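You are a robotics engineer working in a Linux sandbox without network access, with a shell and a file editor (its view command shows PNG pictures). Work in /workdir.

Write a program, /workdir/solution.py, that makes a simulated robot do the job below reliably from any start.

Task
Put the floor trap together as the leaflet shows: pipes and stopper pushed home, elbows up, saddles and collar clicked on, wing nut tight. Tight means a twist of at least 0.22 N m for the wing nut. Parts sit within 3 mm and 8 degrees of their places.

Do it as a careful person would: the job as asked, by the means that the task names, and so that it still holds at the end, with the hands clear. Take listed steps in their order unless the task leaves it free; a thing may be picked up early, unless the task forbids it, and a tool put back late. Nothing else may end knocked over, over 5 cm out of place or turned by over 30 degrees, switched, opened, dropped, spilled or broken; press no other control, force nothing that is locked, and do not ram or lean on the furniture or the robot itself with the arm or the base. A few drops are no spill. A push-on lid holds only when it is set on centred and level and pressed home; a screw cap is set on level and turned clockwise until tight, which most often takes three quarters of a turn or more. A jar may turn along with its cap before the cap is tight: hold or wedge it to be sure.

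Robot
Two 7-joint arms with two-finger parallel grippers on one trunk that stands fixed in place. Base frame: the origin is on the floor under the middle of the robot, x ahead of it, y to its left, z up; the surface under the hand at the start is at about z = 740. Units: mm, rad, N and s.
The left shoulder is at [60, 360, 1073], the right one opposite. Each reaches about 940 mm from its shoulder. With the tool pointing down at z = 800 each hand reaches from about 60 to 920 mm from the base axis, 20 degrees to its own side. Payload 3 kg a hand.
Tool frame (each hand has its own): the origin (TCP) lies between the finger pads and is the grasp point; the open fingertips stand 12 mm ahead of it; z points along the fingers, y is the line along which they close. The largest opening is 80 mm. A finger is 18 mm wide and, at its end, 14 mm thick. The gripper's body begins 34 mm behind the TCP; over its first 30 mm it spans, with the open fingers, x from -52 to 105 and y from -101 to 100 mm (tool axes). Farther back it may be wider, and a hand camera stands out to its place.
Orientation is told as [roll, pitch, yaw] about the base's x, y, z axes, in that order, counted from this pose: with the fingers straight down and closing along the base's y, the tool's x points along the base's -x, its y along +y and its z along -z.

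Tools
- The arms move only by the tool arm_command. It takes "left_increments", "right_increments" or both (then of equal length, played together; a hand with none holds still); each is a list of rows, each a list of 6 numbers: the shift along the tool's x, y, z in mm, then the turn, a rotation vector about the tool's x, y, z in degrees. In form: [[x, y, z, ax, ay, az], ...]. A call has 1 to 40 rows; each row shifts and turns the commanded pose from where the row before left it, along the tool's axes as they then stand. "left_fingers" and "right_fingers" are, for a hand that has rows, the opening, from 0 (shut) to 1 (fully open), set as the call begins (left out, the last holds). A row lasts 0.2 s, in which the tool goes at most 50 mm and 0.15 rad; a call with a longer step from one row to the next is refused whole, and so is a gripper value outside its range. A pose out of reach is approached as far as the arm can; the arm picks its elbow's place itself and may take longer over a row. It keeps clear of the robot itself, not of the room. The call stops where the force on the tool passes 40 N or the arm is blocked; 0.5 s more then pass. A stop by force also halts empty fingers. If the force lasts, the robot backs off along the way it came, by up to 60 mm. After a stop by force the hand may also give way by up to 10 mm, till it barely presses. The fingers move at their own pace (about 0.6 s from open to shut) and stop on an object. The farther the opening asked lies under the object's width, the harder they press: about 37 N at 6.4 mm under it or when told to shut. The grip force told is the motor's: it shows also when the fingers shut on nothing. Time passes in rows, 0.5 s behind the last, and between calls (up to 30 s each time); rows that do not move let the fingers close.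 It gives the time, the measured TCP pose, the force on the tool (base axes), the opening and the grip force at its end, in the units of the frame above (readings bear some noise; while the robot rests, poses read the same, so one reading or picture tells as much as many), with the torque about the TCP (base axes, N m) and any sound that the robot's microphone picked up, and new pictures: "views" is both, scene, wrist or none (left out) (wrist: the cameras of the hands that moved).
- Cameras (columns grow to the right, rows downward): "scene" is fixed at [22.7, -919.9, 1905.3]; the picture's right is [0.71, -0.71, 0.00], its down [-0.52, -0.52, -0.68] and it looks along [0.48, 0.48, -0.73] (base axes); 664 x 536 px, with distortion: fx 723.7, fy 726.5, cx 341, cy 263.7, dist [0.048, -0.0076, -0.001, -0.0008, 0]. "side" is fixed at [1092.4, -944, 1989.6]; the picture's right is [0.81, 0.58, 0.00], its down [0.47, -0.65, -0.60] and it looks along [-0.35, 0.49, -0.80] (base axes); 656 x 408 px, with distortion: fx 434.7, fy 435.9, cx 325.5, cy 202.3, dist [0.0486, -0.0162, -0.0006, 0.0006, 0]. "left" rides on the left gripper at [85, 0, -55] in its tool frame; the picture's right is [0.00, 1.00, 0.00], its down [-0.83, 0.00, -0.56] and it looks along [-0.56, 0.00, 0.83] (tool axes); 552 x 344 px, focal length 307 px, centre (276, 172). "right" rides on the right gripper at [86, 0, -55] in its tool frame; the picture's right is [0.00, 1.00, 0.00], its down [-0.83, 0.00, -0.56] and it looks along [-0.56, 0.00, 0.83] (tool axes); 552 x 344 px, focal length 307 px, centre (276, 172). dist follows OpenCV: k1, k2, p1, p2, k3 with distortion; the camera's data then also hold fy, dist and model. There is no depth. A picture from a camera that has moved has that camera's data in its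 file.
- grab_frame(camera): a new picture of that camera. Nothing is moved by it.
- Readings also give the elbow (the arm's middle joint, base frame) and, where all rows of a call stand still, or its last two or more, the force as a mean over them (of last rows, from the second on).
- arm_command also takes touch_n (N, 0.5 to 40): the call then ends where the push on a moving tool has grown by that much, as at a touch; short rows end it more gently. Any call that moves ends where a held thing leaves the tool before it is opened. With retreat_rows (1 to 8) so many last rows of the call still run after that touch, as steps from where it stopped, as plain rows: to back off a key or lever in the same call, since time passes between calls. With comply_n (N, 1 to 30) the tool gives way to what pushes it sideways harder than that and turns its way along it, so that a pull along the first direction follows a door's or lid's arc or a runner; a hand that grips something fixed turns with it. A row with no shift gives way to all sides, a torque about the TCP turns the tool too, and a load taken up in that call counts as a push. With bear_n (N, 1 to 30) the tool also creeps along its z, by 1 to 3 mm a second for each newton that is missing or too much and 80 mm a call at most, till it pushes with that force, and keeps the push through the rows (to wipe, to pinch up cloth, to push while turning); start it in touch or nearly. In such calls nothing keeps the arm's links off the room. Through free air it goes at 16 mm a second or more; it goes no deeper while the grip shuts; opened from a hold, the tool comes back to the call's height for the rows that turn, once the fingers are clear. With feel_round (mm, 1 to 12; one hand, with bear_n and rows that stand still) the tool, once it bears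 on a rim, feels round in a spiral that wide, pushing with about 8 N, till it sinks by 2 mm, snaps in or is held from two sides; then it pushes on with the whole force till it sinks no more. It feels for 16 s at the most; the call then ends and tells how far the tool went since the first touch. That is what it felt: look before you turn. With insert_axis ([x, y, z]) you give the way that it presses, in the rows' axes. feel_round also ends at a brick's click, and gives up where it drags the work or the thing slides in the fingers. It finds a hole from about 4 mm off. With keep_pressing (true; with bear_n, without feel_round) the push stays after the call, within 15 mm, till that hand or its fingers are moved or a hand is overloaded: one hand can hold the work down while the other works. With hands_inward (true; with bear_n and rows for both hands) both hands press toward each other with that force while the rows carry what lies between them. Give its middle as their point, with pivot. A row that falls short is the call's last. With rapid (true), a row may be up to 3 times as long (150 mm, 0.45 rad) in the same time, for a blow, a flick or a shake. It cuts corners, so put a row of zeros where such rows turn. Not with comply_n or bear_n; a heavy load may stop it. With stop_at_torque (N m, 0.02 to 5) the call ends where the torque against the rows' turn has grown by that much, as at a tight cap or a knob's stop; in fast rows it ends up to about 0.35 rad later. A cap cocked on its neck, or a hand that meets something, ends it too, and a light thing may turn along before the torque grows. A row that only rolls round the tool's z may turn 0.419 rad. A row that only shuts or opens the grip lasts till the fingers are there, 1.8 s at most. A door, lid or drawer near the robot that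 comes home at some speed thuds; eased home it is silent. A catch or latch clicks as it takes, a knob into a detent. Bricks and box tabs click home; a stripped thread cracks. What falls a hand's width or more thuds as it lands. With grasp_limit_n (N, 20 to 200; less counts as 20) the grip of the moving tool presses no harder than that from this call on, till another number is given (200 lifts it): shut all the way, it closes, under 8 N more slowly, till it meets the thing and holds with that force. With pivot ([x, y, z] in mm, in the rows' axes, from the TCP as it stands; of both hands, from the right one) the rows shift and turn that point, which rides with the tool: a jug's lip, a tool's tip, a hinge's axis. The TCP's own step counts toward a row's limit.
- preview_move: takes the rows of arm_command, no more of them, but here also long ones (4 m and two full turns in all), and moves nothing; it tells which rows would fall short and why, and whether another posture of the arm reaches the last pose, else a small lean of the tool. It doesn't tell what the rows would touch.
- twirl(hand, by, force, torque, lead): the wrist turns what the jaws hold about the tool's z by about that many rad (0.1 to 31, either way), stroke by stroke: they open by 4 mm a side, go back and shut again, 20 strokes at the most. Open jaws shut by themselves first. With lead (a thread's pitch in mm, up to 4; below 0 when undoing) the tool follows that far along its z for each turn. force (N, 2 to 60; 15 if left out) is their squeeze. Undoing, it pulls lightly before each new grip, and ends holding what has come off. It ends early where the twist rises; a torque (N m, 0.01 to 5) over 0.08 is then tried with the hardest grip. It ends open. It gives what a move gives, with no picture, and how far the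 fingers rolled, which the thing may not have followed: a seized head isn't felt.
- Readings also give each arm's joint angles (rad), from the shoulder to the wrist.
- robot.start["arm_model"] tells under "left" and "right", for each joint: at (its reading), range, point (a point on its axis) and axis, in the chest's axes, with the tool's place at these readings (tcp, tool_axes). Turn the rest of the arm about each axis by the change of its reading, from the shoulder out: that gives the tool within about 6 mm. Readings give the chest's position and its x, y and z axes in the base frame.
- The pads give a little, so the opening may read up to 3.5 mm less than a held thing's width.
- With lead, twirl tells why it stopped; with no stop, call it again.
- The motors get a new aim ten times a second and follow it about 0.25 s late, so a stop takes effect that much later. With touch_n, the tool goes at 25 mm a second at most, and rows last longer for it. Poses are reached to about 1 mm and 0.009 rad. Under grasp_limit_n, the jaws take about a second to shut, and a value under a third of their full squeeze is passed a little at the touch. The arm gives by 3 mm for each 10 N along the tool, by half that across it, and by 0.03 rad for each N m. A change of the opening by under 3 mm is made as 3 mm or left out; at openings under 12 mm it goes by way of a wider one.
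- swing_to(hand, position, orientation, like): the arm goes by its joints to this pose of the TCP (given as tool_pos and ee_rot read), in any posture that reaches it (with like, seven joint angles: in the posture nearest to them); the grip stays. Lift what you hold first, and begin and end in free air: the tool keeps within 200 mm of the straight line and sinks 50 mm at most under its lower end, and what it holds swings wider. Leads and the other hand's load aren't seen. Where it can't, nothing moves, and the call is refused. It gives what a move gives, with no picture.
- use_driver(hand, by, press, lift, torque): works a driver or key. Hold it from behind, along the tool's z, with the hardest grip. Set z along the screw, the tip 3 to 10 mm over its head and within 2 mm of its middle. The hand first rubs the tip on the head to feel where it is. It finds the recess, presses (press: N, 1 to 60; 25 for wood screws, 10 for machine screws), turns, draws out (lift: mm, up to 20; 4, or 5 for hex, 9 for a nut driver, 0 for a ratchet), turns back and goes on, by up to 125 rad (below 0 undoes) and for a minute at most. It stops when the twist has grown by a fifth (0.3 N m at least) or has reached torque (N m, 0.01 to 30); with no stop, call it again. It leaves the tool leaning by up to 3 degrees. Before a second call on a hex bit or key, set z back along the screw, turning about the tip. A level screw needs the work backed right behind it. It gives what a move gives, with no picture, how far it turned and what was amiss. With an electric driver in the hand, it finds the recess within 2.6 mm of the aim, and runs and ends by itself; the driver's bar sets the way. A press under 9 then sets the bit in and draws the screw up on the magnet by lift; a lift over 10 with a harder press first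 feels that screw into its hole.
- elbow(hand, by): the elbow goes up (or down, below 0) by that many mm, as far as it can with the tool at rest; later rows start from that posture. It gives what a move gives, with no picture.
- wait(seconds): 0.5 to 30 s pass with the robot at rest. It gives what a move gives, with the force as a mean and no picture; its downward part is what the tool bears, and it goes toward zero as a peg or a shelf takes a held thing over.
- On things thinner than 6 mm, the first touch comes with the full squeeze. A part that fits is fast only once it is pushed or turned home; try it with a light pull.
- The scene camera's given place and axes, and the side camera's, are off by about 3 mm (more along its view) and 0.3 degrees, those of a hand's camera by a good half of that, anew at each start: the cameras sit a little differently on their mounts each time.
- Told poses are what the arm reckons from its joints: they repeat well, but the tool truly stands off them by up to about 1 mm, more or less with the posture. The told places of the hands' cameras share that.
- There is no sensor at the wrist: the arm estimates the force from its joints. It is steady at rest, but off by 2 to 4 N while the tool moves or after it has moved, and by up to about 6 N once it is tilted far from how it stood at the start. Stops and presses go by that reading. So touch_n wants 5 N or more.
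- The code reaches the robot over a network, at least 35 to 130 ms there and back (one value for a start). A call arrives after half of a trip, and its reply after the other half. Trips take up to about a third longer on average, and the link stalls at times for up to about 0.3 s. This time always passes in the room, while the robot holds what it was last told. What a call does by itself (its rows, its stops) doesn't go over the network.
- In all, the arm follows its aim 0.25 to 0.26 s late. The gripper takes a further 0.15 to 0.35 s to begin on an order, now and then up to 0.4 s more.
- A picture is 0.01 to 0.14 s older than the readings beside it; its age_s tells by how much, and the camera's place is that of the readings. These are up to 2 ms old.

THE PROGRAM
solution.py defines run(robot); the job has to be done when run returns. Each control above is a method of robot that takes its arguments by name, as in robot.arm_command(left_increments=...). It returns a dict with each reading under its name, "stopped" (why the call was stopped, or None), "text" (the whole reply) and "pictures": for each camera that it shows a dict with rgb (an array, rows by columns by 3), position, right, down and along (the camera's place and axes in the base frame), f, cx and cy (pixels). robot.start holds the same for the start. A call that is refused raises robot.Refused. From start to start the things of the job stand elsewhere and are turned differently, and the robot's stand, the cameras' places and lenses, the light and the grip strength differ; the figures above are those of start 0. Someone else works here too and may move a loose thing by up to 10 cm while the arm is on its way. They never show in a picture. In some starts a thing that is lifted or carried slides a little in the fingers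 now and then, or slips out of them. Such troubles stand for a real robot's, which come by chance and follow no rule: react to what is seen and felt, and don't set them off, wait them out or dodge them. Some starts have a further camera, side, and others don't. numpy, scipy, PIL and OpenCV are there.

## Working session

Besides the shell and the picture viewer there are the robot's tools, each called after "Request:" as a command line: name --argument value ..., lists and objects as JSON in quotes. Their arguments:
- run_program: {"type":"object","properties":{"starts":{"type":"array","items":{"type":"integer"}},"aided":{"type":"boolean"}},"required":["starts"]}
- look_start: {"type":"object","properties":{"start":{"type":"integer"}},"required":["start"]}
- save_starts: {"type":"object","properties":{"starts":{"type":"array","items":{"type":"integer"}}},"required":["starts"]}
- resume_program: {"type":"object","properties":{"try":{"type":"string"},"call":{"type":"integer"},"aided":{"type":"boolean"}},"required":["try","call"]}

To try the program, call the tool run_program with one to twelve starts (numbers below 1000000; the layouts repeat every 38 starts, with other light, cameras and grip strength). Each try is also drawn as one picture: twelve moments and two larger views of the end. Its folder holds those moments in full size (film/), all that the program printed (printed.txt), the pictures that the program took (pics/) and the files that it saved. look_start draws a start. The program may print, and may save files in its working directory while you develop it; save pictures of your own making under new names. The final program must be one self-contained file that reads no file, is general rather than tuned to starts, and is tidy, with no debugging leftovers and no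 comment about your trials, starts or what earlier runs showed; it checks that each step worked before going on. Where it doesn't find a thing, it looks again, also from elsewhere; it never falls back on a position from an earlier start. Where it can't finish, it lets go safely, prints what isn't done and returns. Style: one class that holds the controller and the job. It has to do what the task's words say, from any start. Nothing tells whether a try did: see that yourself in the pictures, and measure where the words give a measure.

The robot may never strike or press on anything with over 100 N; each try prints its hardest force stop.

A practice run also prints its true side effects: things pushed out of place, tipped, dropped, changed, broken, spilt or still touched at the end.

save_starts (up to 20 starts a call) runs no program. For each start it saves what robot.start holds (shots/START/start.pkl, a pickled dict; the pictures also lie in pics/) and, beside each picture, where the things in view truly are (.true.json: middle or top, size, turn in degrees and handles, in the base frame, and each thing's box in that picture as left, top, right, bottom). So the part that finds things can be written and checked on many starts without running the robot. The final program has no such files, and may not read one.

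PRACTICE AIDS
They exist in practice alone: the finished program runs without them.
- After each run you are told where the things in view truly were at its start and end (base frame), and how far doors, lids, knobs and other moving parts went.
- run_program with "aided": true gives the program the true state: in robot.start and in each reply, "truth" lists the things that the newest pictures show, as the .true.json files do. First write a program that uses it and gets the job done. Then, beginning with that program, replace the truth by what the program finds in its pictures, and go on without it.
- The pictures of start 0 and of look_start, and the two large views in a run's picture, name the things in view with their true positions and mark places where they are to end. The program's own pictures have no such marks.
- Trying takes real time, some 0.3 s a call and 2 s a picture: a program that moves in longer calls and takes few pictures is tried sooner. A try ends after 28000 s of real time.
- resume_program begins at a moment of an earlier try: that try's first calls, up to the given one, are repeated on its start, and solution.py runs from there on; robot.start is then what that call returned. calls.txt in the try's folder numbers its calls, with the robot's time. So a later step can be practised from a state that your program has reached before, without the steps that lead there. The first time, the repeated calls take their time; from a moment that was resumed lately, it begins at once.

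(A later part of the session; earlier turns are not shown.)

```bash
cd /workdir && sed -n 1,480p solution.py
```

```text
"""Puts the floor trap together with two arms.

Models of the parts are fitted to the pictures of the hands' cameras. A planner chooses the arm, the grip and, where
one is needed, a stop for a new grip. Each part is pushed, clicked or screwed home and checked by sound, force or sight.
"""
from contextlib import suppress
from itertools import product
from types import SimpleNamespace as Record

import cv2
import numpy as np
from scipy.spatial.transform import Rotation

# ---------------------------------------------------------------- poses (4 x 4, mm and degrees)

X, Y, Z = np.eye(3)


def shift(x=0.0, y=0.0, z=0.0):
    pose = np.eye(4)
    pose[:3, 3] = x, y, z
    return pose


def turn(axis, degrees):
    pose = np.eye(4)
    pose[:3, :3] = cv2.Rodrigues(np.radians(degrees) * np.asarray(axis, float))[0]
    return pose


def turns(axis, step):
    return np.array([turn(axis, degrees) for degrees in range(0, 360, step)])


def nudge(six):
    """The pose of a shift followed by a rotation vector."""
    return shift(*six[:3]) @ turn(six[3:], 1.0)


def inverse(pose):
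    back = np.eye(4)
    back[:3, :3] = pose[:3, :3].T
    back[:3, 3] = -pose[:3, :3].T @ pose[:3, 3]
    return back


def difference(a, b):
    """The shift and rotation vector, in the axes of a, that lead from a to b."""
    step = inverse(a) @ b
    return np.r_[step[:3, 3], Rotation.from_matrix(step[:3, :3]).as_rotvec(degrees=True)]


def least_turned(poses, other):
    """The one of these poses that is turned least against another."""
    return poses[np.sum(poses[:, :3, :3] * other[:3, :3], (1, 2)).argmax()]


def apply(pose, points):
    return points @ pose[:3, :3].T + pose[:3, 3]


def norm(v):
    return np.sqrt(np.sum(np.square(v), axis=-1))


def unit(v):
    return v / np.maximum(norm(v), 1e-9)[..., None]


def angle(a, b):
    return np.degrees(np.arccos(np.clip(unit(a) @ unit(b), -1, 1)))


def heading(v):
    return np.degrees(np.arctan2(v[1], v[0]))


def lattice(*axes):
    return np.stack(np.meshgrid(*axes, indexing="ij"), -1).reshape(-1, len(axes))


# ---------------------------------------------------------------- solids, extruded along their own z

def tube(inner, outer, low, high, at=np.eye(4)):
    return Record(at=at, back=inverse(at), low=low, high=high, inner=inner, outer=outer, corners=None)


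def prism(corners, low, high, at=np.eye(4)):
    """A convex prism; the corners run counter-clockwise."""
    corners = np.array(corners, float)
    sides = unit(np.roll(corners, -1, 0) - corners)
    normals = np.c_[sides[:, 1], -sides[:, 0]]
    return Record(at=at, back=inverse(at), low=low, high=high, corners=corners,
                  normals=normals, offsets=np.sum(normals * corners, 1))


def box(x0, x1, y0, y1, low, high, at=np.eye(4)):
    return prism([(x0, y0), (x1, y0), (x1, y1), (x0, y1)], low, high, at)


def placed(solids, pose):
    return [Record(**{**vars(s), "at": pose @ s.at, "back": s.back @ inverse(pose)}) for s in solids]


def distance(solids, points):
    """The distance of each point from the nearest solid, negative inside; never too large."""
    nearest = np.full(len(points), np.inf)
    for s in solids:
        p = apply(s.back, points)
        along = np.maximum(s.low - p[:, 2], p[:, 2] - s.high)
        if s.corners is None:
            radius = np.hypot(p[:, 0], p[:, 1])
            across = np.maximum(radius - s.outer, s.inner - radius) if s.inner else radius - s.outer
        else:
            across = (p[:, :2] @ s.normals.T - s.offsets).max(1)
        outside = np.hypot(np.maximum(along, 0), np.maximum(across, 0))
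        nearest = np.minimum(nearest, outside + np.minimum(np.maximum(along, across), 0))
    return nearest


def inset(slab, pose, points):
    """How far within the rim of a level prism at this pose the points lie, seen from above."""
    return (slab.offsets - apply(inverse(pose), points)[..., :2] @ slab.normals.T).min(-1)


def first_hit(solids, eye, rays, shrink=0.0):
    """How many ray lengths from the eye each ray first meets a solid."""
    nearest = np.full(len(rays), np.inf)
    for s in solids:
        o, d = apply(s.back, eye), rays @ s.at[:3, :3] + 1e-9
        ends = (s.low + shrink - o[2]) / d[:, 2], (s.high - shrink - o[2]) / d[:, 2]
        enter, leave = np.maximum(np.minimum(*ends), 0), np.maximum(*ends)
        if s.corners is None:
            a, b, c = d[:, 0] ** 2 + d[:, 1] ** 2, d[:, :2] @ o[:2], o[:2] @ o[:2]
            half = np.sqrt(np.maximum(b * b - a * (c - (s.outer - shrink) ** 2), 0))
            enter, leave = np.maximum(enter, (-b - half) / a), np.minimum(leave, (-b + half) / a)
            if s.inner:
                half = np.sqrt(np.maximum(b * b - a * (c - (s.inner + shrink) ** 2), 0))
                enter = np.where(np.abs(enter * a + b) < half, (-b + half) / a, enter)
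        else:
            rate = d[:, :2] @ s.normals.T + 1e-12
            cross = (s.offsets - shrink - s.normals @ o[:2]) / rate
            enter = np.maximum(enter, np.where(rate < 0, cross, 0).max(1))
            leave = np.minimum(leave, np.where(rate > 0, cross, np.inf).min(1))
        nearest = np.where(enter < leave, np.minimum(nearest, enter), nearest)
    return nearest


def outline(solids, eye, spacing):
    """Points and tangents along the edges and the limbs that the solids show to an eye."""
    points, tangents = [], []
    for s in solids:
        lines, own, ways = [], [], []
        if s.corners is None:
            for radius in filter(None, (s.inner, s.outer)):
                a = np.linspace(0, 2 * np.pi, max(8, int(2 * np.pi * radius / spacing)), endpoint=False)
                for z in (s.low, s.high):
                    own.append(np.c_[radius * np.cos(a), radius * np.sin(a), 0 * a + z])
                    ways.append(np.c_[-np.sin(a), np.cos(a), 0 * a])
            o = apply(s.back, eye)
            a = np.arctan2(o[1], o[0]) + np.array([1, -1]) * np.arccos(min(1, s.outer / (norm(o[:2]) + 1e-9)))
            posts = s.outer * np.c_[np.cos(a), np.sin(a)]
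        else:
            posts = s.corners
            lines = [((*a, z), (*b, z)) for a, b in zip(posts, np.roll(posts, -1, 0)) for z in (s.low, s.high)]
        for a, b in np.array(lines + [((*p, s.low), (*p, s.high)) for p in posts]):
            count = int(norm(b - a) / spacing + 0.3)
            own.append(a + np.outer((np.arange(count) + 0.5) / max(count, 1), b - a))
            ways.append(np.tile(unit(b - a), (count, 1)))
        points.append(apply(s.at, np.vstack(own)))
        tangents.append(np.vstack(ways) @ s.at[:3, :3].T)
    return np.vstack(points), np.vstack(tangents)


# ---------------------------------------------------------------- the arm and the hand

DOWN = np.diag([-1.0, 1.0, -1.0, 1.0])  # the tool with its fingers straight down
PAD = 4.0  # the middle of the pads lies this far ahead of the TCP
CAMERA = shift(85, 0, -55) @ turn(Y, -34.2) @ turn(Z, 90)  # the hand's camera in the tool's frame, as designed


def arm_chain(start, hand):
    model, chest = start["arm_model"][hand], np.eye(4)
    chest[:3, :3], chest[:3, 3] = np.transpose(start["chest axes"]), start["chest position"]
    tool = shift(*model["tcp"])
    tool[:3, :3] = Rotation.from_matrix(np.transpose(model["tool_axes"])).as_matrix()
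    return Record(at=np.array(model["at"]), limits=np.array(model["range"]), tool=chest @ tool,
                  points=apply(chest, np.array(model["point"])), axes=unit(np.array(model["axis"])) @ chest[:3, :3].T)


def forward(chain, joints):
    """For rows of joint angles: the tool's poses, and a point on each joint's axis and that axis."""
    count = len(joints)
    vectors = (joints - chain.at)[:, :, None] * chain.axes
    turns = Rotation.from_rotvec(vectors.reshape(-1, 3)).as_matrix().reshape(count, 7, 3, 3)
    steps = np.tile(np.eye(4), (count, 7, 1, 1))
    steps[..., :3, :3], steps[..., :3, 3] = turns, chain.points - np.einsum("nkij,kj->nki", turns, chain.points)
    for k in range(1, 7):
        steps[:, k] = steps[:, k - 1] @ steps[:, k]
    points = np.einsum("nkij,kj->nki", steps[..., :3, :3], chain.points) + steps[..., :3, 3]
    return steps[:, 6] @ chain.tool, points, np.einsum("nkij,kj->nki", steps[..., :3, :3], chain.axes)


def postures(chain, tools):
    """Joint angles, with the elbow up, for each of the tool's poses, and whether they reach it with room to spare."""
    tools = np.asarray(tools)
    joints = np.tile([0.0, 0.5, 0.0, 1.7, 0.0, 0.9, 0.0], (len(tools), 1))
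    away = tools[:, :3, 3] - 150 * tools[:, :3, 2] - chain.points[0]
    joints[:, 0] = np.arctan2(away[:, 1], away[:, 0]) * np.sign(chain.axes[0, 2])
    straighten = np.array([0, 0, 1.0, 0, 0.3, 0, 0])
    for step in range(16):
        now, points, axes = forward(chain, joints)
        twist = Rotation.from_matrix(tools[:, :3, :3] @ now[:, :3, :3].transpose(0, 2, 1))
        if step == 0:
            quaternion = twist.as_quat()
            joints[:, 6] = 2 * np.arctan2(np.sum(quaternion[:, :3] * axes[:, 6], 1), quaternion[:, 3])
            continue
        error = np.c_[(tools[:, :3, 3] - now[:, :3, 3]) / 300, twist.as_rotvec()]
        jacobian = np.concatenate([np.cross(axes, now[:, None, :3, 3] - points) / 300, axes], 2)
        pull = straighten * 0.02 * 0.6 ** step
        damping = pull + (0.02 * 0.6 ** step + 0.1 * norm(error) ** 2)[:, None]
        normal = jacobian @ jacobian.transpose(0, 2, 1) + damping[:, None] * np.eye(7)
        joints += np.linalg.solve(normal, jacobian @ error[..., None] - (pull * joints)[..., None])[..., 0]
        joints[:, 3] = np.maximum(joints[:, 3], 0.53)
    middle = chain.limits[6].mean()
    joints[:, 6] = (joints[:, 6] - middle + np.pi) % (2 * np.pi) - np.pi + middle
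    spare = np.minimum(joints - chain.limits[:, 0], chain.limits[:, 1] - joints).min(1)
    return joints, (norm(error) < 3e-3) & (spare > 0.1) & (joints[:, 3] > 0.58)


# ---------------------------------------------------------------- the things of the job

TABLE, BOARD = 740.0, 12.0  # the table's height, and the thickness of the trap's board
LYING = turn(Y, 90)  # puts a solid's z along x
ACROSS = np.array([[0, 0, 1, 0], [1, 0, 0, 0], [0, 1, 0, 0], [0, 0, 0, 1.0]])  # a profile in y and z
BENCH = box(-198, 470, -598, 598, -60, -BOARD)  # the bench top, in the frame of the trap that is screwed onto it
INLETS, BLANK = (-72, 72, -144), 144  # where the sockets point


def trap_solids():
    """The origin lies on the board, under the rod; the outlet's socket points along x."""
    solids = [box(-164.5, 104.5, -194.4, 194.4, -BOARD, 0), tube(51.6, 55, 0, 105), tube(0, 4, 0, 169.8),
              tube(27.3, 29, 50, 85, shift(z=62) @ LYING)]
    solids += [tube(22.3, 24, 50, 81, turn(Z, a) @ shift(z=25) @ LYING) for a in (*INLETS, BLANK)]
    for foot in (turn(Z, a) @ shift(103, y) for a in INLETS for y in (31, -31)):
        solids += [tube(0, 8, 0, 3, foot), tube(0, 3.2, 3, 21, foot)]
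    return solids


def saddle_solids():
    a = np.radians(np.linspace(0, 180, 9))
    arch = [prism([(r * np.cos(k), 22 + r * np.sin(k)) for r, k in ((21.2, u), (26.5, u), (26.5, v), (21.2, v))],
                  -7, 7, ACROSS) for u, v in zip(a, a[1:])]
    return arch + [box(-6.8, 6.8, -13.8, 13.8, 45, 57.6)] + [tube(5, 7.8, 0, 24, shift(y=y)) for y in (31, -31)]


def octagon(radius):
    a = np.radians(22.5 + 45 * np.arange(8))
    return radius / np.cos(np.pi / 8) * np.c_[np.cos(a), np.sin(a)]


def finger_solids(width):
    """Both fingers, in the tool's frame."""
    near = width / 2
    tip = [(near, -8), (near + 14, -8), (near + 13, 12), (near, 12)]
    root = [(near + 4, -34), (near + 25, -34), (near + 24, -22), (near + 14, -8), (near + 2, -8)]
    return [prism(profile, -half, half, turn(Z, a) @ ACROSS)
            for a in (0, 180) for profile, half in ((tip, 9), (root, 10.5))]


def rest(height, pitch=0.0, roll=0.0):
    return shift(z=height) @ turn(Y, pitch) @ turn(X, roll)


def pinch(frame, width, cost=0.0, gap=6.0):
    """A place where the pads can take a part: at the frame's origin, closing along its y."""
    return Record(frame=frame, width=width, cost=cost, opening=min(80.0, width + 2 * gap))


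def kind(solids, colour, rests, pinches=(), count=1, yaws=range(0, 360, 15), twins=turns(Z, 360), holder=(),
         slides=False):
    """A kind of thing. It rests on a surface in one of these ways, of which the first is in its holder, if it has one;
    these yaws make it look different there, and the twins are the turns that leave it alike. One that slides is light
    enough for the shutting fingers to draw it into line."""
    return Record(solids=solids, colour=colour, rests=np.array(rests), lies=np.array(rests[bool(holder):]),
                  pinches=pinches, count=count, yaws=np.array(yaws), twins=twins, holder=list(holder), slides=slides,
                  points=outline(solids, 1000 * Z, 6)[0], grips=None, own_costs={})


WING = [(7, 3.2), (17.2, 5.5), (21.7, 17.9), (14.2, 21.1), (7, 11.4)]
KINDS = {
    "trap": kind(trap_solids(), "brown", [rest(BOARD)], yaws=range(0, 360, 10)),
    "leaflet": kind([box(0, 3, -210, 210, 0, 297)], "pale", [rest(1, 26.8)], yaws=range(-60, 61, 5),
                    holder=[box(-8, 8, -228, 228, 0, 303, rest(1, 26.8))]),
    "lid": kind(
        [tube(4.4, 50, 0, 7), tube(4.4, 58, 7, 11), tube(4.4, 16, 11, 25)], "pale", [rest(0)],
        [pinch(turn(Z, a) @ shift(z=z), 32, (z - 21) / 5, 9) for a in range(0, 180, 30) for z in (21, 23.5)],
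        yaws=[0], twins=turns(Z, 10)),
    "branch": kind(
        [tube(16.8, 20, -97.5, -31.5, LYING), tube(0, 23.5, -31.5, 0, LYING), tube(21.7, 23.5, -10, 52),
         tube(0, 15, -19, -10), box(-17, 17, -17, 17, -25, -19.3)], "pale", [rest(25, -3.3)],
        [pinch(shift(z=z) @ turn(Z, a), 47, (z - 19) / 12 + abs(a) / 30)
         for z in (19, 31, 43) for a in (0, 30, -30, 90)] + [pinch(shift(-52), 40, 1.0)]
        + [pinch(shift(x) @ turn(X, 90), 40, -x / 25) for x in (-52, -70, -88)],
        count=3, yaws=range(0, 360, 10)),
    "outlet": kind(
        [tube(21.8, 25, -50, 26, LYING), tube(25.1, 28.5, 26, 50, LYING)], "pale", [rest(31.3, -1.7), rest(27.3, -2.6)],
        [pinch(shift(x) @ turn(X, roll), width, cost, gap)
         for x, width, cost in ((-34, 50, 1), (-18, 50, 0.4), (-2, 50, 0), (12, 50, 0.2), (38, 57, 0.6))
         for roll, gap in ((0, 6), (0, 15), (15, 11), (-15, 11))],
        twins=turns(X, 5), holder=[box(-48, 32, -33, 33, 0, 14)]),
    "stopper": kind(
        [tube(0, 20, -21.5, -3.4, LYING), prism(octagon(22.7), -3.4, 21.5, LYING)], "pale", [rest(22.7)],
        [pinch(shift(x, 0, z), 45.4, (x - 10) / 15 + z / 10) for x in (10, 13.5, 17) for z in (0, 6)]
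        + [pinch(shift(z=z) @ turn(Z, 90), 43, 1.0) for z in (3, 15)] + [pinch(shift(4), 45.4, 3)], twins=turns(X, 45)),
    "collar": kind(
        [tube(55.4, 58.8, 0, 8), tube(51.6, 58.8, 8, 38)], "grey", [rest(0)],
        [pinch(turn(Z, a) @ shift(0, 54, z), 9.6, cost) for a in range(0, 360, 20)
         for z, cost in ((31, 0), (35, 0.4), (7, 5))],
        yaws=[0], twins=turns(Z, 10)),
    "baffle": kind(
        [box(-2, 2, -42, 42, 0, 69.5), box(-2, 2, -16, 16, 69.5, 86)], "blue", [rest(4.2, 2.1), rest(2, 90)],
        [pinch(shift(z=80.5), 32), pinch(shift(z=82.5), 32, 0.5)] + [pinch(shift(x, 0, 81), 32, 4) for x in (8.6, -8.6)]
        + [pinch(shift(x, y, 34.7) @ turn(X, 90), 69.5, 4) for x in (7.6, -7.6) for y in (31, -31)],
        twins=turns(Z, 180), holder=[box(-18, 18, -50, 50, 0, 21)]),
    "bung": kind(
        [tube(0, 17, 0, 3), tube(0, 19.8, 2.6, 14), tube(0, 23.5, 14, 17), box(-14.7, 14.7, -5.8, 5.8, 17, 32.6)],
        "red", [rest(0)],
        [pinch(shift(z=z) @ turn(Z, a), width, (z - 27) / 10 + a / 200)
         for z in (27, 30.5) for a, width in ((0, 12), (90, 30))]
        + [pinch(shift(z=15.5) @ turn(Z, a), 47, 1.5) for a in range(0, 180, 15)],
        count=3, yaws=range(0, 180, 15), twins=turns(Z, 180), slides=True),
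    "saddle": kind(
        saddle_solids(), "black", [rest(8.3, 91), rest(0)],
        [pinch(shift(x, 0, z), 28, abs(x) / 10 + (z - 53) / 10) for x in (0, 5, -5) for z in (53, 56)]
        + [pinch(shift(-5, y, 8), 15.6, 1) for y in (31, -31)] + [pinch(shift(-5, 0, 49.5) @ turn(X, 90), 17, 1)]
        + [pinch(shift(-5, 0, 22) @ turn(X, a) @ shift(y=23), 7.5, 1.5) for a in (32, 148)],
        count=3, twins=turns(Z, 180), slides=True),
    "nut": kind(
        [tube(4.15, 9, 0, 12)] + [prism(WING, -2, 2, turn(Z, a) @ turn(X, 90)) for a in (0, 180)], "brass", [rest(0)],
        [pinch(shift(z=z), 18, (z - 11) / 3 + (8 - gap) / 4, gap) for z in (11, 13.5) for gap in (8, 4)]
        + [pinch(shift(0, y, z) @ turn(Z, 90), 43, 3 + abs(y)) for y, z in ((0, 17), (4.8, 14), (-4.8, 14))]
        + [pinch(turn(Z, a + flip) @ shift(0.6, 0, 17), 43, 6) for a in (70, 80, 100, 110) for flip in (0, 180)],
        yaws=range(0, 180, 15), twins=turns(Z, 180), slides=True),
}


def middle_of(kind, pose):
    return apply(pose, (kind.points.min(0) + kind.points.max(0)) / 2)


def off_rest(kind, poses):
    """By how many degrees a part in each of these poses is tilted against its nearest way of resting."""
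    return np.degrees(np.arccos(np.clip(poses[..., 2, :3] @ kind.rests[:, 2, :3].T, -1, 1))).min(-1)


def lie(kind, up):
    """The pose in which a part stands over the origin with this direction of its own upwards."""
    pose = turn(unit(np.cross(up, Z) + 1e-6 * X), angle(up, Z))
    return shift(*-middle_of(kind, pose)[:2], -apply(pose, kind.points)[:, 2].min()) @ pose


def tumbles(kind):
    """Poses that stand for all the ways in which a fallen part may lie."""
    ups = list(kind.rests[:, 2, :3])
    for up in unit(np.array(sorted(lattice(*[range(-3, 4)] * 3), key=norm)[1:])):
        if angle(np.vstack(np.array(ups) @ kind.twins[:, :3, :3]), up).min() > 18:
            ups.append(up)
    return [lie(kind, up) for up in ups]


def goal(name, seats, way, depth, force, anvil, spread=0, snaps=False, lean=50, span=80, drop=0):
    """Where a part goes: the poses that count as its place, each with a cost, and the last stretch of its way there.
    It takes a push of up to this force; fingertips, this far spread, can press on it at the anvil. The grip that brings
    it may lean and span so much. By the drop it sinks further once it is let go or, having no anvil, screwed down."""
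    poses, costs = zip(*seats)
    return Record(kind=KINDS[name], name=name, seats=np.array(poses), costs=list(costs), way=way, depth=depth,
                  force=force, anvil=anvil, spread=spread, snaps=snaps, lean=lean, span=span, drop=drop,
                  threaded=anvil is None, refits=0)


def upright(name, place, step, depth, force, anvil, **more):
    return goal(name, [(place @ yaw, 0) for yaw in turns(Z, step)], -Z, depth, force, anvil, **more)


def socket(name, bearing, radius, height, depth, back, rolls=(0,), **more):
    place = turn(Z, bearing) @ shift(radius, 0, height)
    seats = [(place @ turn(X, roll), abs(roll) / 60) for roll in rolls]
    return goal(name, seats, -place[:3, 0], depth, 34, back * X, snaps=True, **more)


def leaflet_steps():
    """The goals in the leaflet's order, in the trap's frame."""
    return [
        upright("baffle", shift(24, 0, 56), 180, 49, 0, 86 * Z, lean=70, drop=21),
        socket("outlet", 0, 109, 62, 26, 50, range(-40, 41, 10), spread=42),
        socket("stopper", BLANK, 80.5, 25, 22, 21.5, (0, 15, -15)),
        *(socket("branch", a, 156.5, 25.6, 22, 23.5, lean=12) for a in INLETS),
        *(upright("saddle", turn(Z, a) @ shift(103, 0, 3), 180, 20, 34, 57.6 * Z, snaps=True) for a in INLETS),
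        *(upright("bung", turn(Z, a) @ shift(156.5, 0, 63) @ turn(Z, 90 - a), 180, 14, 24, 32.6 * Z) for a in INLETS),
        upright("collar", shift(z=97), 20, 8, 6, (13, 0, 38), spread=80, snaps=True),
        upright("lid", shift(z=128), 30, 42, 12, 25 * Z, spread=16),
        upright("nut", shift(z=161), 30, 9, 6, None, lean=1, span=20, drop=8),
    ]


# ---------------------------------------------------------------- fitting models to the edges in pictures

def make_view(picture, tool, camera, width):
    rgb = cv2.GaussianBlur(np.asarray(picture["rgb"], np.float32), (0, 0), 0.7) + 12
    return Record(tool=tool, pose=tool @ camera, f=picture["f"], centre=np.array([picture["cx"], picture["cy"]]) - 0.5,
                  size=np.array(rgb.shape[1::-1]), rgb=rgb, likeness={}, fingers=placed(finger_solids(width), tool),
                  slopes=[cv2.Sobel(rgb, -1, dx, 1 - dx, scale=0.125) for dx in (1, 0)])


def project(view, points):
    """Pixels and depths of points, and which of them lie within the picture."""
    seen = (points - view.pose[:3, 3]) @ view.pose[:3, :3]
    depth = np.maximum(seen[..., 2], 1.0)
    pixels = view.centre + view.f * seen[..., :2] / depth[..., None]
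    return pixels, depth, (depth > 20) & np.all((pixels > 2) & (pixels < view.size - 3), axis=-1)


def sample(image, pixels):
    pixels = pixels.astype(np.float32)
    return cv2.remap(image, pixels[..., 0], pixels[..., 1], cv2.INTER_LINEAR, borderMode=cv2.BORDER_REPLICATE)


def visible_edges(view, solids, others):
    """The model's edge points that a view shows: each with its pixel, its outward normal there, and a weight."""
    eye = view.pose[:3, 3]
    away = np.median([norm(s.at[:3, 3] - eye) for s in solids])
    points, tangents = outline(solids, eye, np.clip(4 * away / view.f, 1.2, 5))
    inside = project(view, points)[2]
    points, tangents = points[inside], tangents[inside]
    rays = points - eye
    sides, length = unit(np.cross(rays, tangents)), norm(rays)
    one, other = (first_hit(solids, eye, rays + k * sides) for k in (0.7, -0.7))
    sides[other > one] *= -1
    beyond = np.maximum(one, other) * length - length
    free = (first_hit(others, eye, rays, -1.0) * length > length - 4) & (first_hit(view.fingers, eye, rays, -1.5) > 1)
    creased = np.abs(one + other - 2) * length > 0.45
    keep = free & creased & (beyond > -1.5) & (norm(np.cross(unit(rays), tangents)) > 0.25)
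    points, tangents, sides = points[keep], tangents[keep], sides[keep]
    pixels, depth, _ = project(view, points)
    normals = unit(project(view, points + 0.1 * tangents)[0] - pixels)[:, ::-1] * [1, -1]
    gain = 10 * np.sum((project(view, points + 0.1 * sides)[0] - pixels) * normals, 1, keepdims=True)
    _, patch, crowd = np.unique(pixels // 3 @ (1, 1000), return_inverse=True, return_counts=True)
    rim = beyond[keep] > 5
    return Record(points=points, pixels=pixels, normals=normals * np.sign(gain), rates=sides * np.abs(gain), rim=rim,
                  weights=np.where(rim, 1.0, 0.35) / crowd[patch], slack=np.hypot(0.6, 0.25 * view.f / depth))


def edge_peaks(view, edges, steps):
    """Across each edge point, at these offsets in pixels: how clear an edge peaks there, and exactly where."""
    at = edges.pixels[:, None] + edges.normals[:, None] * steps[:, None]
    dx, dy = (sample(slope, at) for slope in view.slopes)
    nx, ny = edges.normals.T[:, :, None, None]
    across, along = norm(dx * nx + dy * ny), norm(dy * nx - dx * ny)
    before, after = np.roll(across, 1, 1), np.roll(across, -1, 1)
    strength = (across - 1.5 * along) / sample(view.rgb, at).mean(2) - 0.008
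    strength = np.maximum(strength, 0) * (across >= before) * (across > after)
    strength[:, [0, -1]] = 0
    offset = 0.5 * (after - before) / np.maximum(2 * across - before - after, 1e-6)
    return strength / (strength + 0.03), steps + np.clip(offset, -0.5, 0.5) * (steps[1] - steps[0])


def best_offsets(clarity, rates, weights, prior, generator):
    """The motion, in standard deviations, that brings most edge points onto peaks: by annealed random search."""
    count, middle = rates.shape[1], clarity.shape[1] // 2
    mean, spread = np.zeros(count), np.eye(count) * 1.2
    rows = np.arange(len(rates))[:, None] * clarity.shape[1]
    for stage in range(6):
        tolerance = max(1.0, 0.22 * np.median(norm(rates @ spread))) / 0.7
        blurred = clarity.astype(np.float32)
        for _ in range(3):
            wider = cv2.GaussianBlur(clarity.astype(np.float32), (0, 1), tolerance, borderType=cv2.BORDER_CONSTANT)
            blurred = np.minimum(wider * tolerance * 2.5, cv2.dilate(blurred, np.ones((1, 2 * int(tolerance) + 1))))
        tries = mean + generator.standard_normal((900 if stage == 0 else 300, count)) @ spread.T
        tries[0], tries[1] = mean, 0
```

```bash
cd /workdir && sed -n 480,900p solution.py
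```

```text
        tries[0], tries[1] = mean, 0
        columns = np.clip(rates @ tries.T / 0.7 + middle + 0.5, 0, 2 * middle).astype(int)
        scores = weights @ blurred.ravel()[rows + columns] / weights.sum() - prior * np.sum(tries ** 2, 1)
        best = tries[np.argsort(-scores)[:20]]
        mean = best[0]
        spread = np.linalg.cholesky((best - mean).T @ (best - mean) / 20 + 0.05 * spread @ spread.T)
    return mean


def fit(solids, pose, frame, leeway, views, others=(), rounds=3):
    """Moves a model, by about so many mm and degrees in a frame's axes, till its edges lie on those in the views."""
    leeway = np.array(leeway, float)
    free, total, generator = leeway > 0, np.zeros(6), np.random.default_rng(0)
    result = Record(pose=pose, quality=0.0, seen=0.0, moved=total, information=np.zeros((6, 6)))
    for stage in range(rounds):
        model = placed(solids, result.pose)
        sights = [(view, visible_edges(view, model, others)) for view in views]
        sights = [(view, edges) for view, edges in sights if len(edges.points) > 3]
        if not sights:
            result.quality = 0.0
            break
        points, push, weights, slack = (np.concatenate([getattr(edges, name) for _, edges in sights])
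                                        for name in ("points", "rates", "weights", "slack"))
        twist = np.radians(np.cross(points - frame[:3, 3] - frame[:3, :3] @ total[:3], push))
        full = np.c_[push @ frame[:3, :3], twist @ frame[:3, :3]]
        rates, scale = (full * leeway)[:, free], (1.0, 0.25, 0.0)[min(stage, 2)]
        reach = int(np.clip(3.5 * scale * norm(rates).max(), 7, 90))
        steps = 0.7 * np.arange(-reach, reach + 1)
        clarity, places = map(np.vstack, zip(*(edge_peaks(view, edges, steps) for view, edges in sights)))
        step = np.zeros(free.sum())
        if scale:
            few = slice(None, None, 1 + len(rates) // 350)
            step = scale * best_offsets(clarity[few], scale * rates[few], weights[few], 0.004 * scale ** 2, generator)
        for width in (1.6, 1.3, 1.0, 1.0):
            gaps = places - (rates @ step)[:, None]
            support = clarity * np.exp(-0.5 * (gaps / (width * slack[:, None])) ** 2)
            pick = np.arange(len(gaps)), support.argmax(1)
            trust = weights * support[pick] / slack ** 2 * min(0.3, 60 / len(rates))
            normal = (rates.T * trust) @ rates + np.eye(len(step))
            step += np.linalg.solve(normal, rates.T @ (trust * gaps[pick]) - step - total[free] / leeway[free])
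        total[free] += step * leeway[free]
        result = Record(pose=frame @ nudge(total) @ inverse(frame) @ pose, moved=total, seen=weights.sum(),
                        quality=weights @ support[pick] / weights.sum(), information=(full.T * trust) @ full)
    return result


def calibrate(views, trap):
    """From one hand's views of the trap: where its camera truly sits on the tool, and where the trap stands."""
    mount, doubt = np.zeros(6), np.array([3, 3, 3, 0.2, 0.2, 0.2, 9, 9, 0.5, 0.02, 0.02, 3])
    for leeway in ([4, 4, 4, 0.4, 0.4, 1.0], [1.5, 1.5, 1.5, 0.4, 0.4, 0.5]):
        frame = trap @ shift(z=40)
        normal = np.diag(doubt ** -2.0)
        pull = -normal @ np.r_[mount, 0, 0, trap[2, 3] - TABLE - BOARD, 0, 0, 0]
        for view in views:
            view.pose = view.tool @ CAMERA @ nudge(mount)
            found = fit(KINDS["trap"].solids, trap, frame, leeway, [view])
            if found.quality > 0.25 and found.seen > 300:
                camera = inverse(frame) @ view.pose
                effects = [difference(np.eye(4), camera @ nudge(e) @ inverse(camera)) for e in np.eye(6) / 100]
                rates = np.c_[-100 * np.transpose(effects), np.eye(6)]
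                noise = np.linalg.inv(found.information + 0.01 * np.eye(6)) + np.diag([0.25] * 3 + [0.05] * 3) ** 2
                normal += rates.T @ np.linalg.solve(noise, rates)
                pull += rates.T @ np.linalg.solve(noise, found.moved)
        step = np.linalg.solve(normal, pull)
        mount, trap = mount + step[:6], trap @ shift(*step[6:9]) @ turn(Z, step[11])
    return CAMERA @ nudge(mount), trap


# ---------------------------------------------------------------- finding things by their colours

CELL, LAYER, CORNER, CELLS = 4.0, 6.0, np.array([380.0, -780.0]), (190, 390)  # the grid over the table
SPOTS = lattice(*(a + CELL * np.arange(n) for a, n in zip(CORNER, CELLS)), [TABLE]).reshape(*CELLS, 3)
STENCIL = 83  # up to this height a thing's shape is matched against the colours
ANY = (-9, 9)
COLOURS = {  # against the table's wood: the ranges of greyness, redness, brightness and gloom
    "pale": ((0.19, 0.55), (-1, 0.0), (-0.9, 9), ANY),
    "grey": ((0.15, 0.55), (-1, 0.0), (-9, 0.45), ANY),
    "black": ((-9, 0.55), (-1, 0.05), (-9, 0.3), (0.25, 9)),
    "blue": ((0.47, 9), (-1, 0.0), ANY, ANY),
    "red": (ANY, (0.25, 9), ANY, ANY),
    "brass": ((-9, -0.2), (-1, 0.3), ANY, ANY),
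    "brown": ((-0.04, 0.17), (0.022, 0.2), (-9, 0.2), ANY),
}


def tones(rgb):
    red, green, blue = np.moveaxis(np.log(rgb), -1, 0)
    brightness = (red + green + blue) / 3
    return np.stack([blue - red, red - green, brightness, blue - red - brightness / 5], -1)


def wood_tones(views):
    """The tones of the table, which fills most of these views."""
    grid = lattice(np.arange(500, 950, 8.0), np.arange(-600, 600, 8.0), [TABLE])
    pixels = [(view, *project(view, grid)) for view in views]
    found = np.vstack([tones(sample(view.rgb, at[inside][None])[0]) for view, at, _, inside in pixels if inside.any()])
    return np.median(found[found[:, 0] < np.percentile(found[:, 0], 55)], 0)


def likeness(view, colour):
    """For each pixel, from 0 to 1, how much it looks like the colour."""
    if colour not in view.likeness:
        low, high = np.transpose(COLOURS[colour])
        tone = tones(view.rgb) - view.wood
        inside = np.minimum(tone - low, high - tone) / [0.1, 0.05, 0.4, 0.1]
        view.likeness[colour] = np.clip(0.5 + inside.min(-1), 0, 1).astype(np.float32)
    return view.likeness[colour]


def uncovered(view, solids):
    """A picture that is 0 where the fingers or these solids show, and 1 elsewhere."""
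    mask = np.ones(view.rgb.shape[:2], np.float32)
    for solid in (*view.fingers, *solids):
        pixels, depth, inside = project(view, outline([solid], view.pose[:3, 3], 8)[0])
        if inside.any():
            hull = cv2.convexHull(pixels[depth > 20].round().astype(np.int32))
            cv2.fillConvexPoly(mask, hull, 0)
    return cv2.erode(mask, np.ones((3, 3)))


def colour_volume(views, colour, known, layers):
    """For the cells of each layer over the table: how well the views that see them agree on the colour there."""
    sums = np.zeros((layers, *CELLS, 2), np.float32)
    for view in views:
        free = uncovered(view, known)
        image = np.dstack([likeness(view, colour) * free, free])
        lens = np.array([[view.f, 0, view.centre[0]], [0, view.f, view.centre[1]], [0, 0, 1]]) @ inverse(view.pose)[:3]
        for k in range(layers):
            plane = lens @ [[0, CELL, CORNER[0]], [CELL, 0, CORNER[1]], [0, 0, TABLE + (k + 0.5) * LAYER], [0, 0, 1]]
            depth = plane[2, 0] * np.arange(CELLS[1]) + plane[2, 1] * np.arange(CELLS[0])[:, None] + plane[2, 2]
            layer = cv2.warpPerspective(image, plane, CELLS[::-1], flags=cv2.INTER_LINEAR | cv2.WARP_INVERSE_MAP)
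            nearness = np.where(depth > 20, (300 / np.maximum(depth, 200)) ** 2, 0)
            sums[k] += layer * nearness.astype(np.float32)[..., None]
    return (sums[..., 0] / (sums[..., 1] + 0.25)) ** 2


def stencil(solids, count=140):
    """Points inside a resting model, its pipes filled, and points just around it."""
    solids = [tube(0, s.outer, s.low, s.high, s.at) if s.corners is None and s.inner < 30 else s for s in solids]
    edges = outline(solids, 1000 * Z, 10)[0]
    low, high = edges.min(0) - [14, 14, 0], np.minimum(edges.max(0) + [14, 14, 0], [999, 999, STENCIL])
    points = np.random.default_rng(0).uniform(np.maximum(low, [-999, -999, 0]), high, (20000, 3))
    gaps = distance(solids, points)
    return points[gaps < 0.5][:count], points[(gaps > 5) & (gaps < 13)][:count]


def guesses(kind, resting, yaws, volume, floor, allowed, count):
    """The poses, on a floor this high over the table, at which the kind's shape best fills its colour's volume."""
    inside, around = stencil(placed(kind.solids, resting))
    points = np.vstack([inside, around])
    weights = np.r_[np.full(len(inside), 1 / len(inside)), np.full(len(around), -0.7 / len(around))].astype(np.float32)
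    rows, columns = np.nonzero(allowed)
    a, b, c, d = rows.min(), rows.max() + 1, columns.min(), columns.max() + 1
    padded, scores = np.pad(volume, ((0, 0), (70, 70), (70, 70))), []
    for yaw in yaws:
        cells = (apply(shift(z=floor) @ turn(Z, yaw), points) / [CELL, CELL, LAYER] + [70.5, 70.5, 0]).astype(int)
        scores.append(sum(w * padded[k, a + i:b + i, c + j:d + j] for w, (i, j, k) in zip(weights, cells)))
    scores, found = np.array(scores) * allowed[a:b, c:d], []
    for _ in range(count):
        k, i, j = np.unravel_index(scores.argmax(), scores.shape)
        if scores[k, i, j] > 0.01:
            found.append((scores[k, i, j], shift(*SPOTS[a + i, c + j] + floor * Z) @ turn(Z, yaws[k]) @ resting))
        scores[np.arange(k - 2, k + 3) % len(yaws), max(i - 4, 0):i + 5, max(j - 4, 0):j + 5] = 0
    return found


def contrast(solids, colour, views, others):
    """How much more of the colour the views show just inside the model's outline than just outside it."""
    gains = [np.zeros(1)]
    for view in views:
        edges = visible_edges(view, solids, others)
        if (rim := edges.rim).any():
            steps = edges.normals[rim, None] * edges.slack[rim, None, None] * np.array([-2.6, 2.6])[:, None]
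            gains.append(sample(likeness(view, colour), edges.pixels[rim, None] + steps) @ [1, -1])
    return np.concatenate(gains).mean()


def best_views(views, point, others, count):
    """The views that show a point nearest and unhidden."""
    def rank(view):
        eye, (pixel, depth, inside) = view.pose[:3, 3], project(view, point)
        hidden = first_hit([*view.fingers, *others], eye, (point - eye)[None])[0] < 0.9
        return depth * (1 + (np.abs(pixel - view.centre) / view.centre).max() ** 4) + 1e3 * hidden + 1e4 * (not inside)

    return sorted(views, key=rank)[:count]


def settle(kind, pose, views, others, leeway, rounds=3, tilting=False):
    """Fits a thing that rests on a level surface, or one that may also tilt and rise, and rates the fit."""
    middle = middle_of(kind, pose)
    spin = 140 * leeway / max(50.0, norm(np.ptp(kind.points, axis=0)))
    turning = tilting or len(kind.yaws) > 1
    leeway = [leeway, leeway, 0.5 * leeway * tilting, spin * tilting, spin * tilting, spin * turning]
    ends = [middle] if kind.pinches else [middle + side * kind.points[:, 1].max() * pose[:3, 1] for side in (-0.9, 0.9)]
    ends = np.minimum(ends, (np.inf, np.inf, TABLE + 50))
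    views = [view for end in ends for view in best_views(views, end, others, 4)]
    found = fit(kind.solids, pose, shift(*middle), leeway, views, others, rounds)
    found.score = found.quality + 0.5 * contrast(placed(kind.solids, found.pose), kind.colour, views, others)
    return found


def refine(kind, pose, views, others, tilting=False):
    """The best of the fits that start from a pose, with the thing turned about and, if it is large, moved sideways."""
    middle, leeway = shift(*middle_of(kind, pose)), 3 if kind.pinches else 6
    yaws = kind.yaws[kind.yaws % (45 if kind.pinches else 180) == 0]
    tries = [middle @ turn(Z, yaw) @ inverse(middle) @ pose for yaw in yaws]
    if tilting:
        tries += [pose @ turn(axis, by) for axis in (X, Y, Z) for by in (20, -20, 45, -45, 90, -90, 180)]
    if not kind.pinches:
        tries = [pose @ shift(y=y) for pose in tries for y in range(-120, 121, 24)]
    best = max((settle(kind, pose, views, others, leeway, 2, tilting) for pose in tries), key=lambda found: found.score)
    return settle(kind, best.pose, views, others, 1.5, 3, tilting)


def overlap(kind, pose, solids):
    """The share of a model's outline that lies within these solids."""
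    return np.mean(distance(solids, apply(pose, kind.points)) < -1.5)


def search(kind, views, known, masked, floors, count=1, fallen=False, hints=()):
    """The best rated places, apart from each other, where things of a kind rest or, if fallen, lie anyhow.
    The floors tell, for each height over the table, the cells at which a thing may stand at that height.
    Colour that shows on the masked solids is passed over; the hints are poses to try in any case."""
    volume = colour_volume(views, kind.colour, masked, int((max(floors) + STENCIL) / LAYER) + 1)
    lies, yaws, each = (tumbles(kind), range(0, 360, 15), 2) if fallen else (kind.rests, kind.yaws, 3 + 4 * count)
    tries = [guess for resting in lies for floor, allowed in floors.items() if allowed.any()
             for guess in guesses(kind, resting, yaws, volume, floor, allowed, each)]
    tries = [pose for _, pose in sorted(tries, key=lambda guess: -guess[0])[:6 + 6 * count + 48 * fallen]] + list(hints)
    leeway, fits = 4 if kind.pinches else 15, []
    for _ in range(2):
        fits += [settle(kind, pose, views, known, leeway, 2, fallen) for pose in tries]
        fits.sort(key=lambda found: -found.score)
        tries = [found.pose for found in fits[:1 + 2 * count + 9 * fallen]]
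    places, taken = [], list(known)
    for found in fits:
        apart = all(norm(middle_of(kind, found.pose) - middle_of(kind, other.pose)) > 36 for other in places)
        if len(places) < count and apart and overlap(kind, found.pose, taken) < 0.03:
            places.append(refine(kind, found.pose, views, known, fallen))
            taken += placed(kind.solids, places[-1].pose)
    for view in views:
        view.likeness.clear()
    return places


# ---------------------------------------------------------------- room for the hand

FINE, ORIGIN, EXTENT = 2.0, np.array([350.0, -780.0]), (400, 780)  # the grid of the height maps
WIDENINGS = np.r_[2, 4:77:6]  # how far each height map spreads what stands on the table
HEADROOM = np.array([1, 3, 8, 12, 18])  # the margins over the first of them


def relief(solids):
    """Height maps of the table with these solids on it, one for each widening."""
    heights = np.full(EXTENT, TABLE, np.float32)
    for solid in solids:
        eye = solid.at[:3, 3] + 1e5 * Z
        rim = (outline([solid], eye, 10)[0][:, :2] - ORIGIN) / FINE
        (a, c), (b, d) = np.clip([rim.min(0) - 2, rim.max(0) + 4], 0, EXTENT).astype(int)
        rays = lattice(ORIGIN[0] + FINE * np.arange(a, b), ORIGIN[1] + FINE * np.arange(c, d), [TABLE]) - eye
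        tops = eye[2] + rays[:, 2] * first_hit([solid], eye, rays, -0.5) - 0.5
        heights[a:b, c:d] = np.maximum(heights[a:b, c:d], tops.reshape(b - a, d - c))
    maps = [heights]
    for step in np.diff(WIDENINGS, prepend=0) / FINE:
        disc = np.hypot(*np.ogrid[-step:step + 1, -step:step + 1]) < step + 0.3
        maps.append(cv2.dilate(maps[-1], disc.astype(np.uint8)))
    return np.stack(maps[1:])


def cells_under(points):
    cells = np.clip((points[..., :2] - ORIGIN) / FINE + 0.5, 0, np.subtract(EXTENT, 1))
    return np.moveaxis(cells.astype(np.int32), -1, 0)


def headroom(ground, points, margins):
    return points[..., 2] - ground[(margins, *cells_under(points))] - HEADROOM[margins]


def crowding(ground, points, margins):
    """A cost for each row of points: endless where one is within its margin, and growing with those within the next."""
    near = np.sum(headroom(ground, points, margins + 1) < 0, -1)
    return np.where(headroom(ground, points, margins).min(-1) < 0, np.inf, np.log1p(near) / 3)


def crust(low, high, spacing=12):
    """Points all over the faces of a box."""
    points = lattice(*(np.linspace(a, b, 2 + int((b - a) / spacing)) for a, b in zip(low, high)))
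    return points[np.any(np.isclose(points, low) | np.isclose(points, high), 1)]


def body_points():
    """The gripper's body, the box on its back, the camera and its stalk."""
    body = crust((-17, -101, -100), (17, 101, -34))
    body[:, 0] *= np.interp(body[:, 2], (-100, -34), (1.8, 1))
    return np.vstack([body, crust((-52, -18, -80), (-30, 18, -44)), crust((72, -13, -82), (108, 13, -47)),
                      np.linspace((25, 0, -88), (75, 0, -64), 5)])


BODY, FINGERS = body_points(), outline(finger_solids(2), -1000 * Z, 6)[0]


def finger_points(width):
    return FINGERS + np.multiply.outer(np.asarray(width) / 2 - 1, np.sign(FINGERS) * Y)


def hand_points(tools, *widths):
    """Points on the hand, with its fingers at each of these widths, and the margin that each needs."""
    points = np.concatenate([np.broadcast_to(BODY, (len(tools), *BODY.shape)), *map(finger_points, widths)], 1)
    margins = 1 * (np.arange(points.shape[1]) < len(BODY))
    return points @ tools[:, :3, :3].transpose(0, 2, 1) + tools[:, None, :3, 3], margins


def arm_balls(chain, joints):
    """The middles and radii of balls that fill the last link, the wrist and the forearm."""
    tools, points, axes = forward(chain, joints)
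    elbow, wrist, inward = points[:, 3], points[:, 5], -axes[:, 5] * np.sign(chain.points[0, 1])
    middles = [tools[:, :3] @ (0, y, z, 1) for y, z in ((-62, -128), (0, -135), (0, -165), (0, -200), (0, -245))]
    middles += [wrist + inward * out + (elbow - wrist) * back for out, back in
                ((-10, 0), (30, 0), (70, 0), (70, 0.1), (62, 0.2), (50, 0.3), (32, 0.42), (10, 0.55))]
    return np.stack(middles, 1), np.array([26] + [45] * 4 + [56] * 8)


def arm_room(ground, middles, radii):
    """How far the nearest of each row of balls is from what stands on the table."""
    above = np.maximum(middles[..., 2] - ground[(slice(None), *cells_under(middles))], 0)
    return (np.hypot(above, np.r_[0, WIDENINGS[:-1]][:, None, None]).min(0) - radii).min(-1)


# ---------------------------------------------------------------- choosing grips and ways

BENEATH = 12  # the cost of a grip beneath a part, which is more than that of any other
SWERVES = np.vstack([lattice((0,), (0, 6, -6, 12, -12, 19, -19), (0, 0.5, -0.5, 1, -1)),  # roll, yaw and offset
                     lattice((8, -8, 15, -15), (0, 9, -9, 18, -18), (0, 0.7, -0.7))])


def grips_of(kind):
    """The tool's poses, in the part's frame, at which shut fingers meet the part at one of its pinches alone."""
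    if kind.grips is None:
        grips = [Record(**vars(p), tool=p.frame @ turn(Y, lean) @ DOWN @ turn(Z, flip) @ shift(z=-PAD))
                 for p in kind.pinches for lean in range(0, 360, 5 if kind.slides else 10) for flip in (0, 180)]
        grips = [g for g in grips if distance(kind.solids, apply(g.tool, finger_points(g.width))).min() > -0.8]
        for grip in grips:
            seen = apply(inverse(grip.tool @ CAMERA), kind.points)
            grip.cost += 1 - np.mean(np.all(np.abs(seen[:, :2]) < seen[:, 2:] * (0.9, 0.56), 1))
        kind.grips = Record(**{name: np.array([getattr(g, name) for g in grips])
                               for name in ("tool", "width", "opening", "cost")})
    return kind.grips


def similar_grips(kind, index):
    tools = grips_of(kind).tool
    return (norm((tools - tools[index])[:, :3, 3]) < 9) & (norm((tools - tools[index])[:, :3, 2]) < 0.3)


def leaning(tools):
    return np.degrees(np.arccos(np.clip(-tools[..., 2, 2], -1, 1)))


def own_costs(kind, pose):
    """For each grip, the cost of the hand's lean and of its passing the part itself: straight down or up or, if
    no grip allows that, along its fingers and beneath the part."""
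    key = tuple(pose[2, :3].round(2) + 0.0)
    if key not in kind.own_costs:
        grips, raised = grips_of(kind), shift(*([700, 0, 1000] - pose[:3, 3])) @ pose
        tools, solids = raised @ grips.tool, placed(kind.solids, raised)
        points, margins = hand_points(tools, grips.opening)
        leans = np.where(leaning(tools) < 85, (leaning(tools) / 30) ** 2, np.inf)
        costs = leans + 0.3 * crowding(relief(solids), points, margins)
        for k in np.flatnonzero(np.isfinite(leans) & np.isinf(costs).all()):
            swept = np.vstack([points[k] - back * tools[k, :3, 2] for back in (0, 15)])
            costs[k] = leans[k] + BENEATH if distance(solids, swept).min() > 2 else np.inf
        kind.own_costs[key] = costs
    return kind.own_costs[key]


def way_out(kind, pose, index):
    """The direction from which the hand comes to a grip on a part."""
    return Z if own_costs(kind, pose)[index] < BENEATH else -(pose @ grips_of(kind).tool[index])[:3, 2]


def tool_costs(chain, tools, ground, *widths):
    """For each of the tool's poses, the cost of how near the arm comes to its limits and to the things."""
    costs = np.full(len(tools), np.inf)
    near = np.flatnonzero(norm(tools[:, :3] @ (0, 0, -207, 1) - chain.points[0]) < 815)
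    for part in np.array_split(near, 1 + len(near) // 500):
        costs[part] = crowding(ground, *hand_points(tools[part], *(width[part] for width in widths)))
    free = np.flatnonzero(np.isfinite(costs))
    for part in np.array_split(free, 1 + len(free) // 1000) if len(free) else ():
        joints, reached = postures(chain, tools[part])
        strain = np.interp(joints[:, 3], (0.58, 0.7, 0.95), (8, 0.75, 0)) + 0.2 * joints[:, 4] ** 2
        room = arm_room(ground, *arm_balls(chain, joints))
        costs[part] += np.where(reached & (room > 1), strain + np.interp(room, (1, 8, 16), (15, 2, 0)), np.inf)
    return costs


def holding_costs(chain, kind, poses, wanted, ground):
    """The cost of holding a part at each of these poses (rows) by each of the wanted grips (columns)."""
    grips = grips_of(kind)
    costs = np.where(wanted, [own_costs(kind, pose) for pose in poses], np.inf)
    row, column = np.nonzero(np.isfinite(costs))
    tools = poses[row] @ grips.tool[column]
    costs[row, column] += tool_costs(chain, tools, ground, grips.opening[column], grips.width[column])
    return costs


def cost_of(leg):
    return leg.cost


def cheapest(costs, count):
    return np.isfinite(costs) & (np.argsort(np.argsort(costs)) < count)


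def swerved(tools, openings, swerve):
    """The tool's poses and openings, askew and off centre. The shutting fingers draw a light part into line."""
    offsets = swerve[2] * (80 - openings) / 2
    turned = turn(Z, swerve[1]) @ tools @ turn(X, swerve[0])
    turned[..., 3] += (tools - turned) @ (0, 0, PAD, 1) + turned[..., 1] * offsets[..., None]
    return turned, openings + 2 * np.abs(offsets)


def taking_costs(chains, kind, pose, ground):
```

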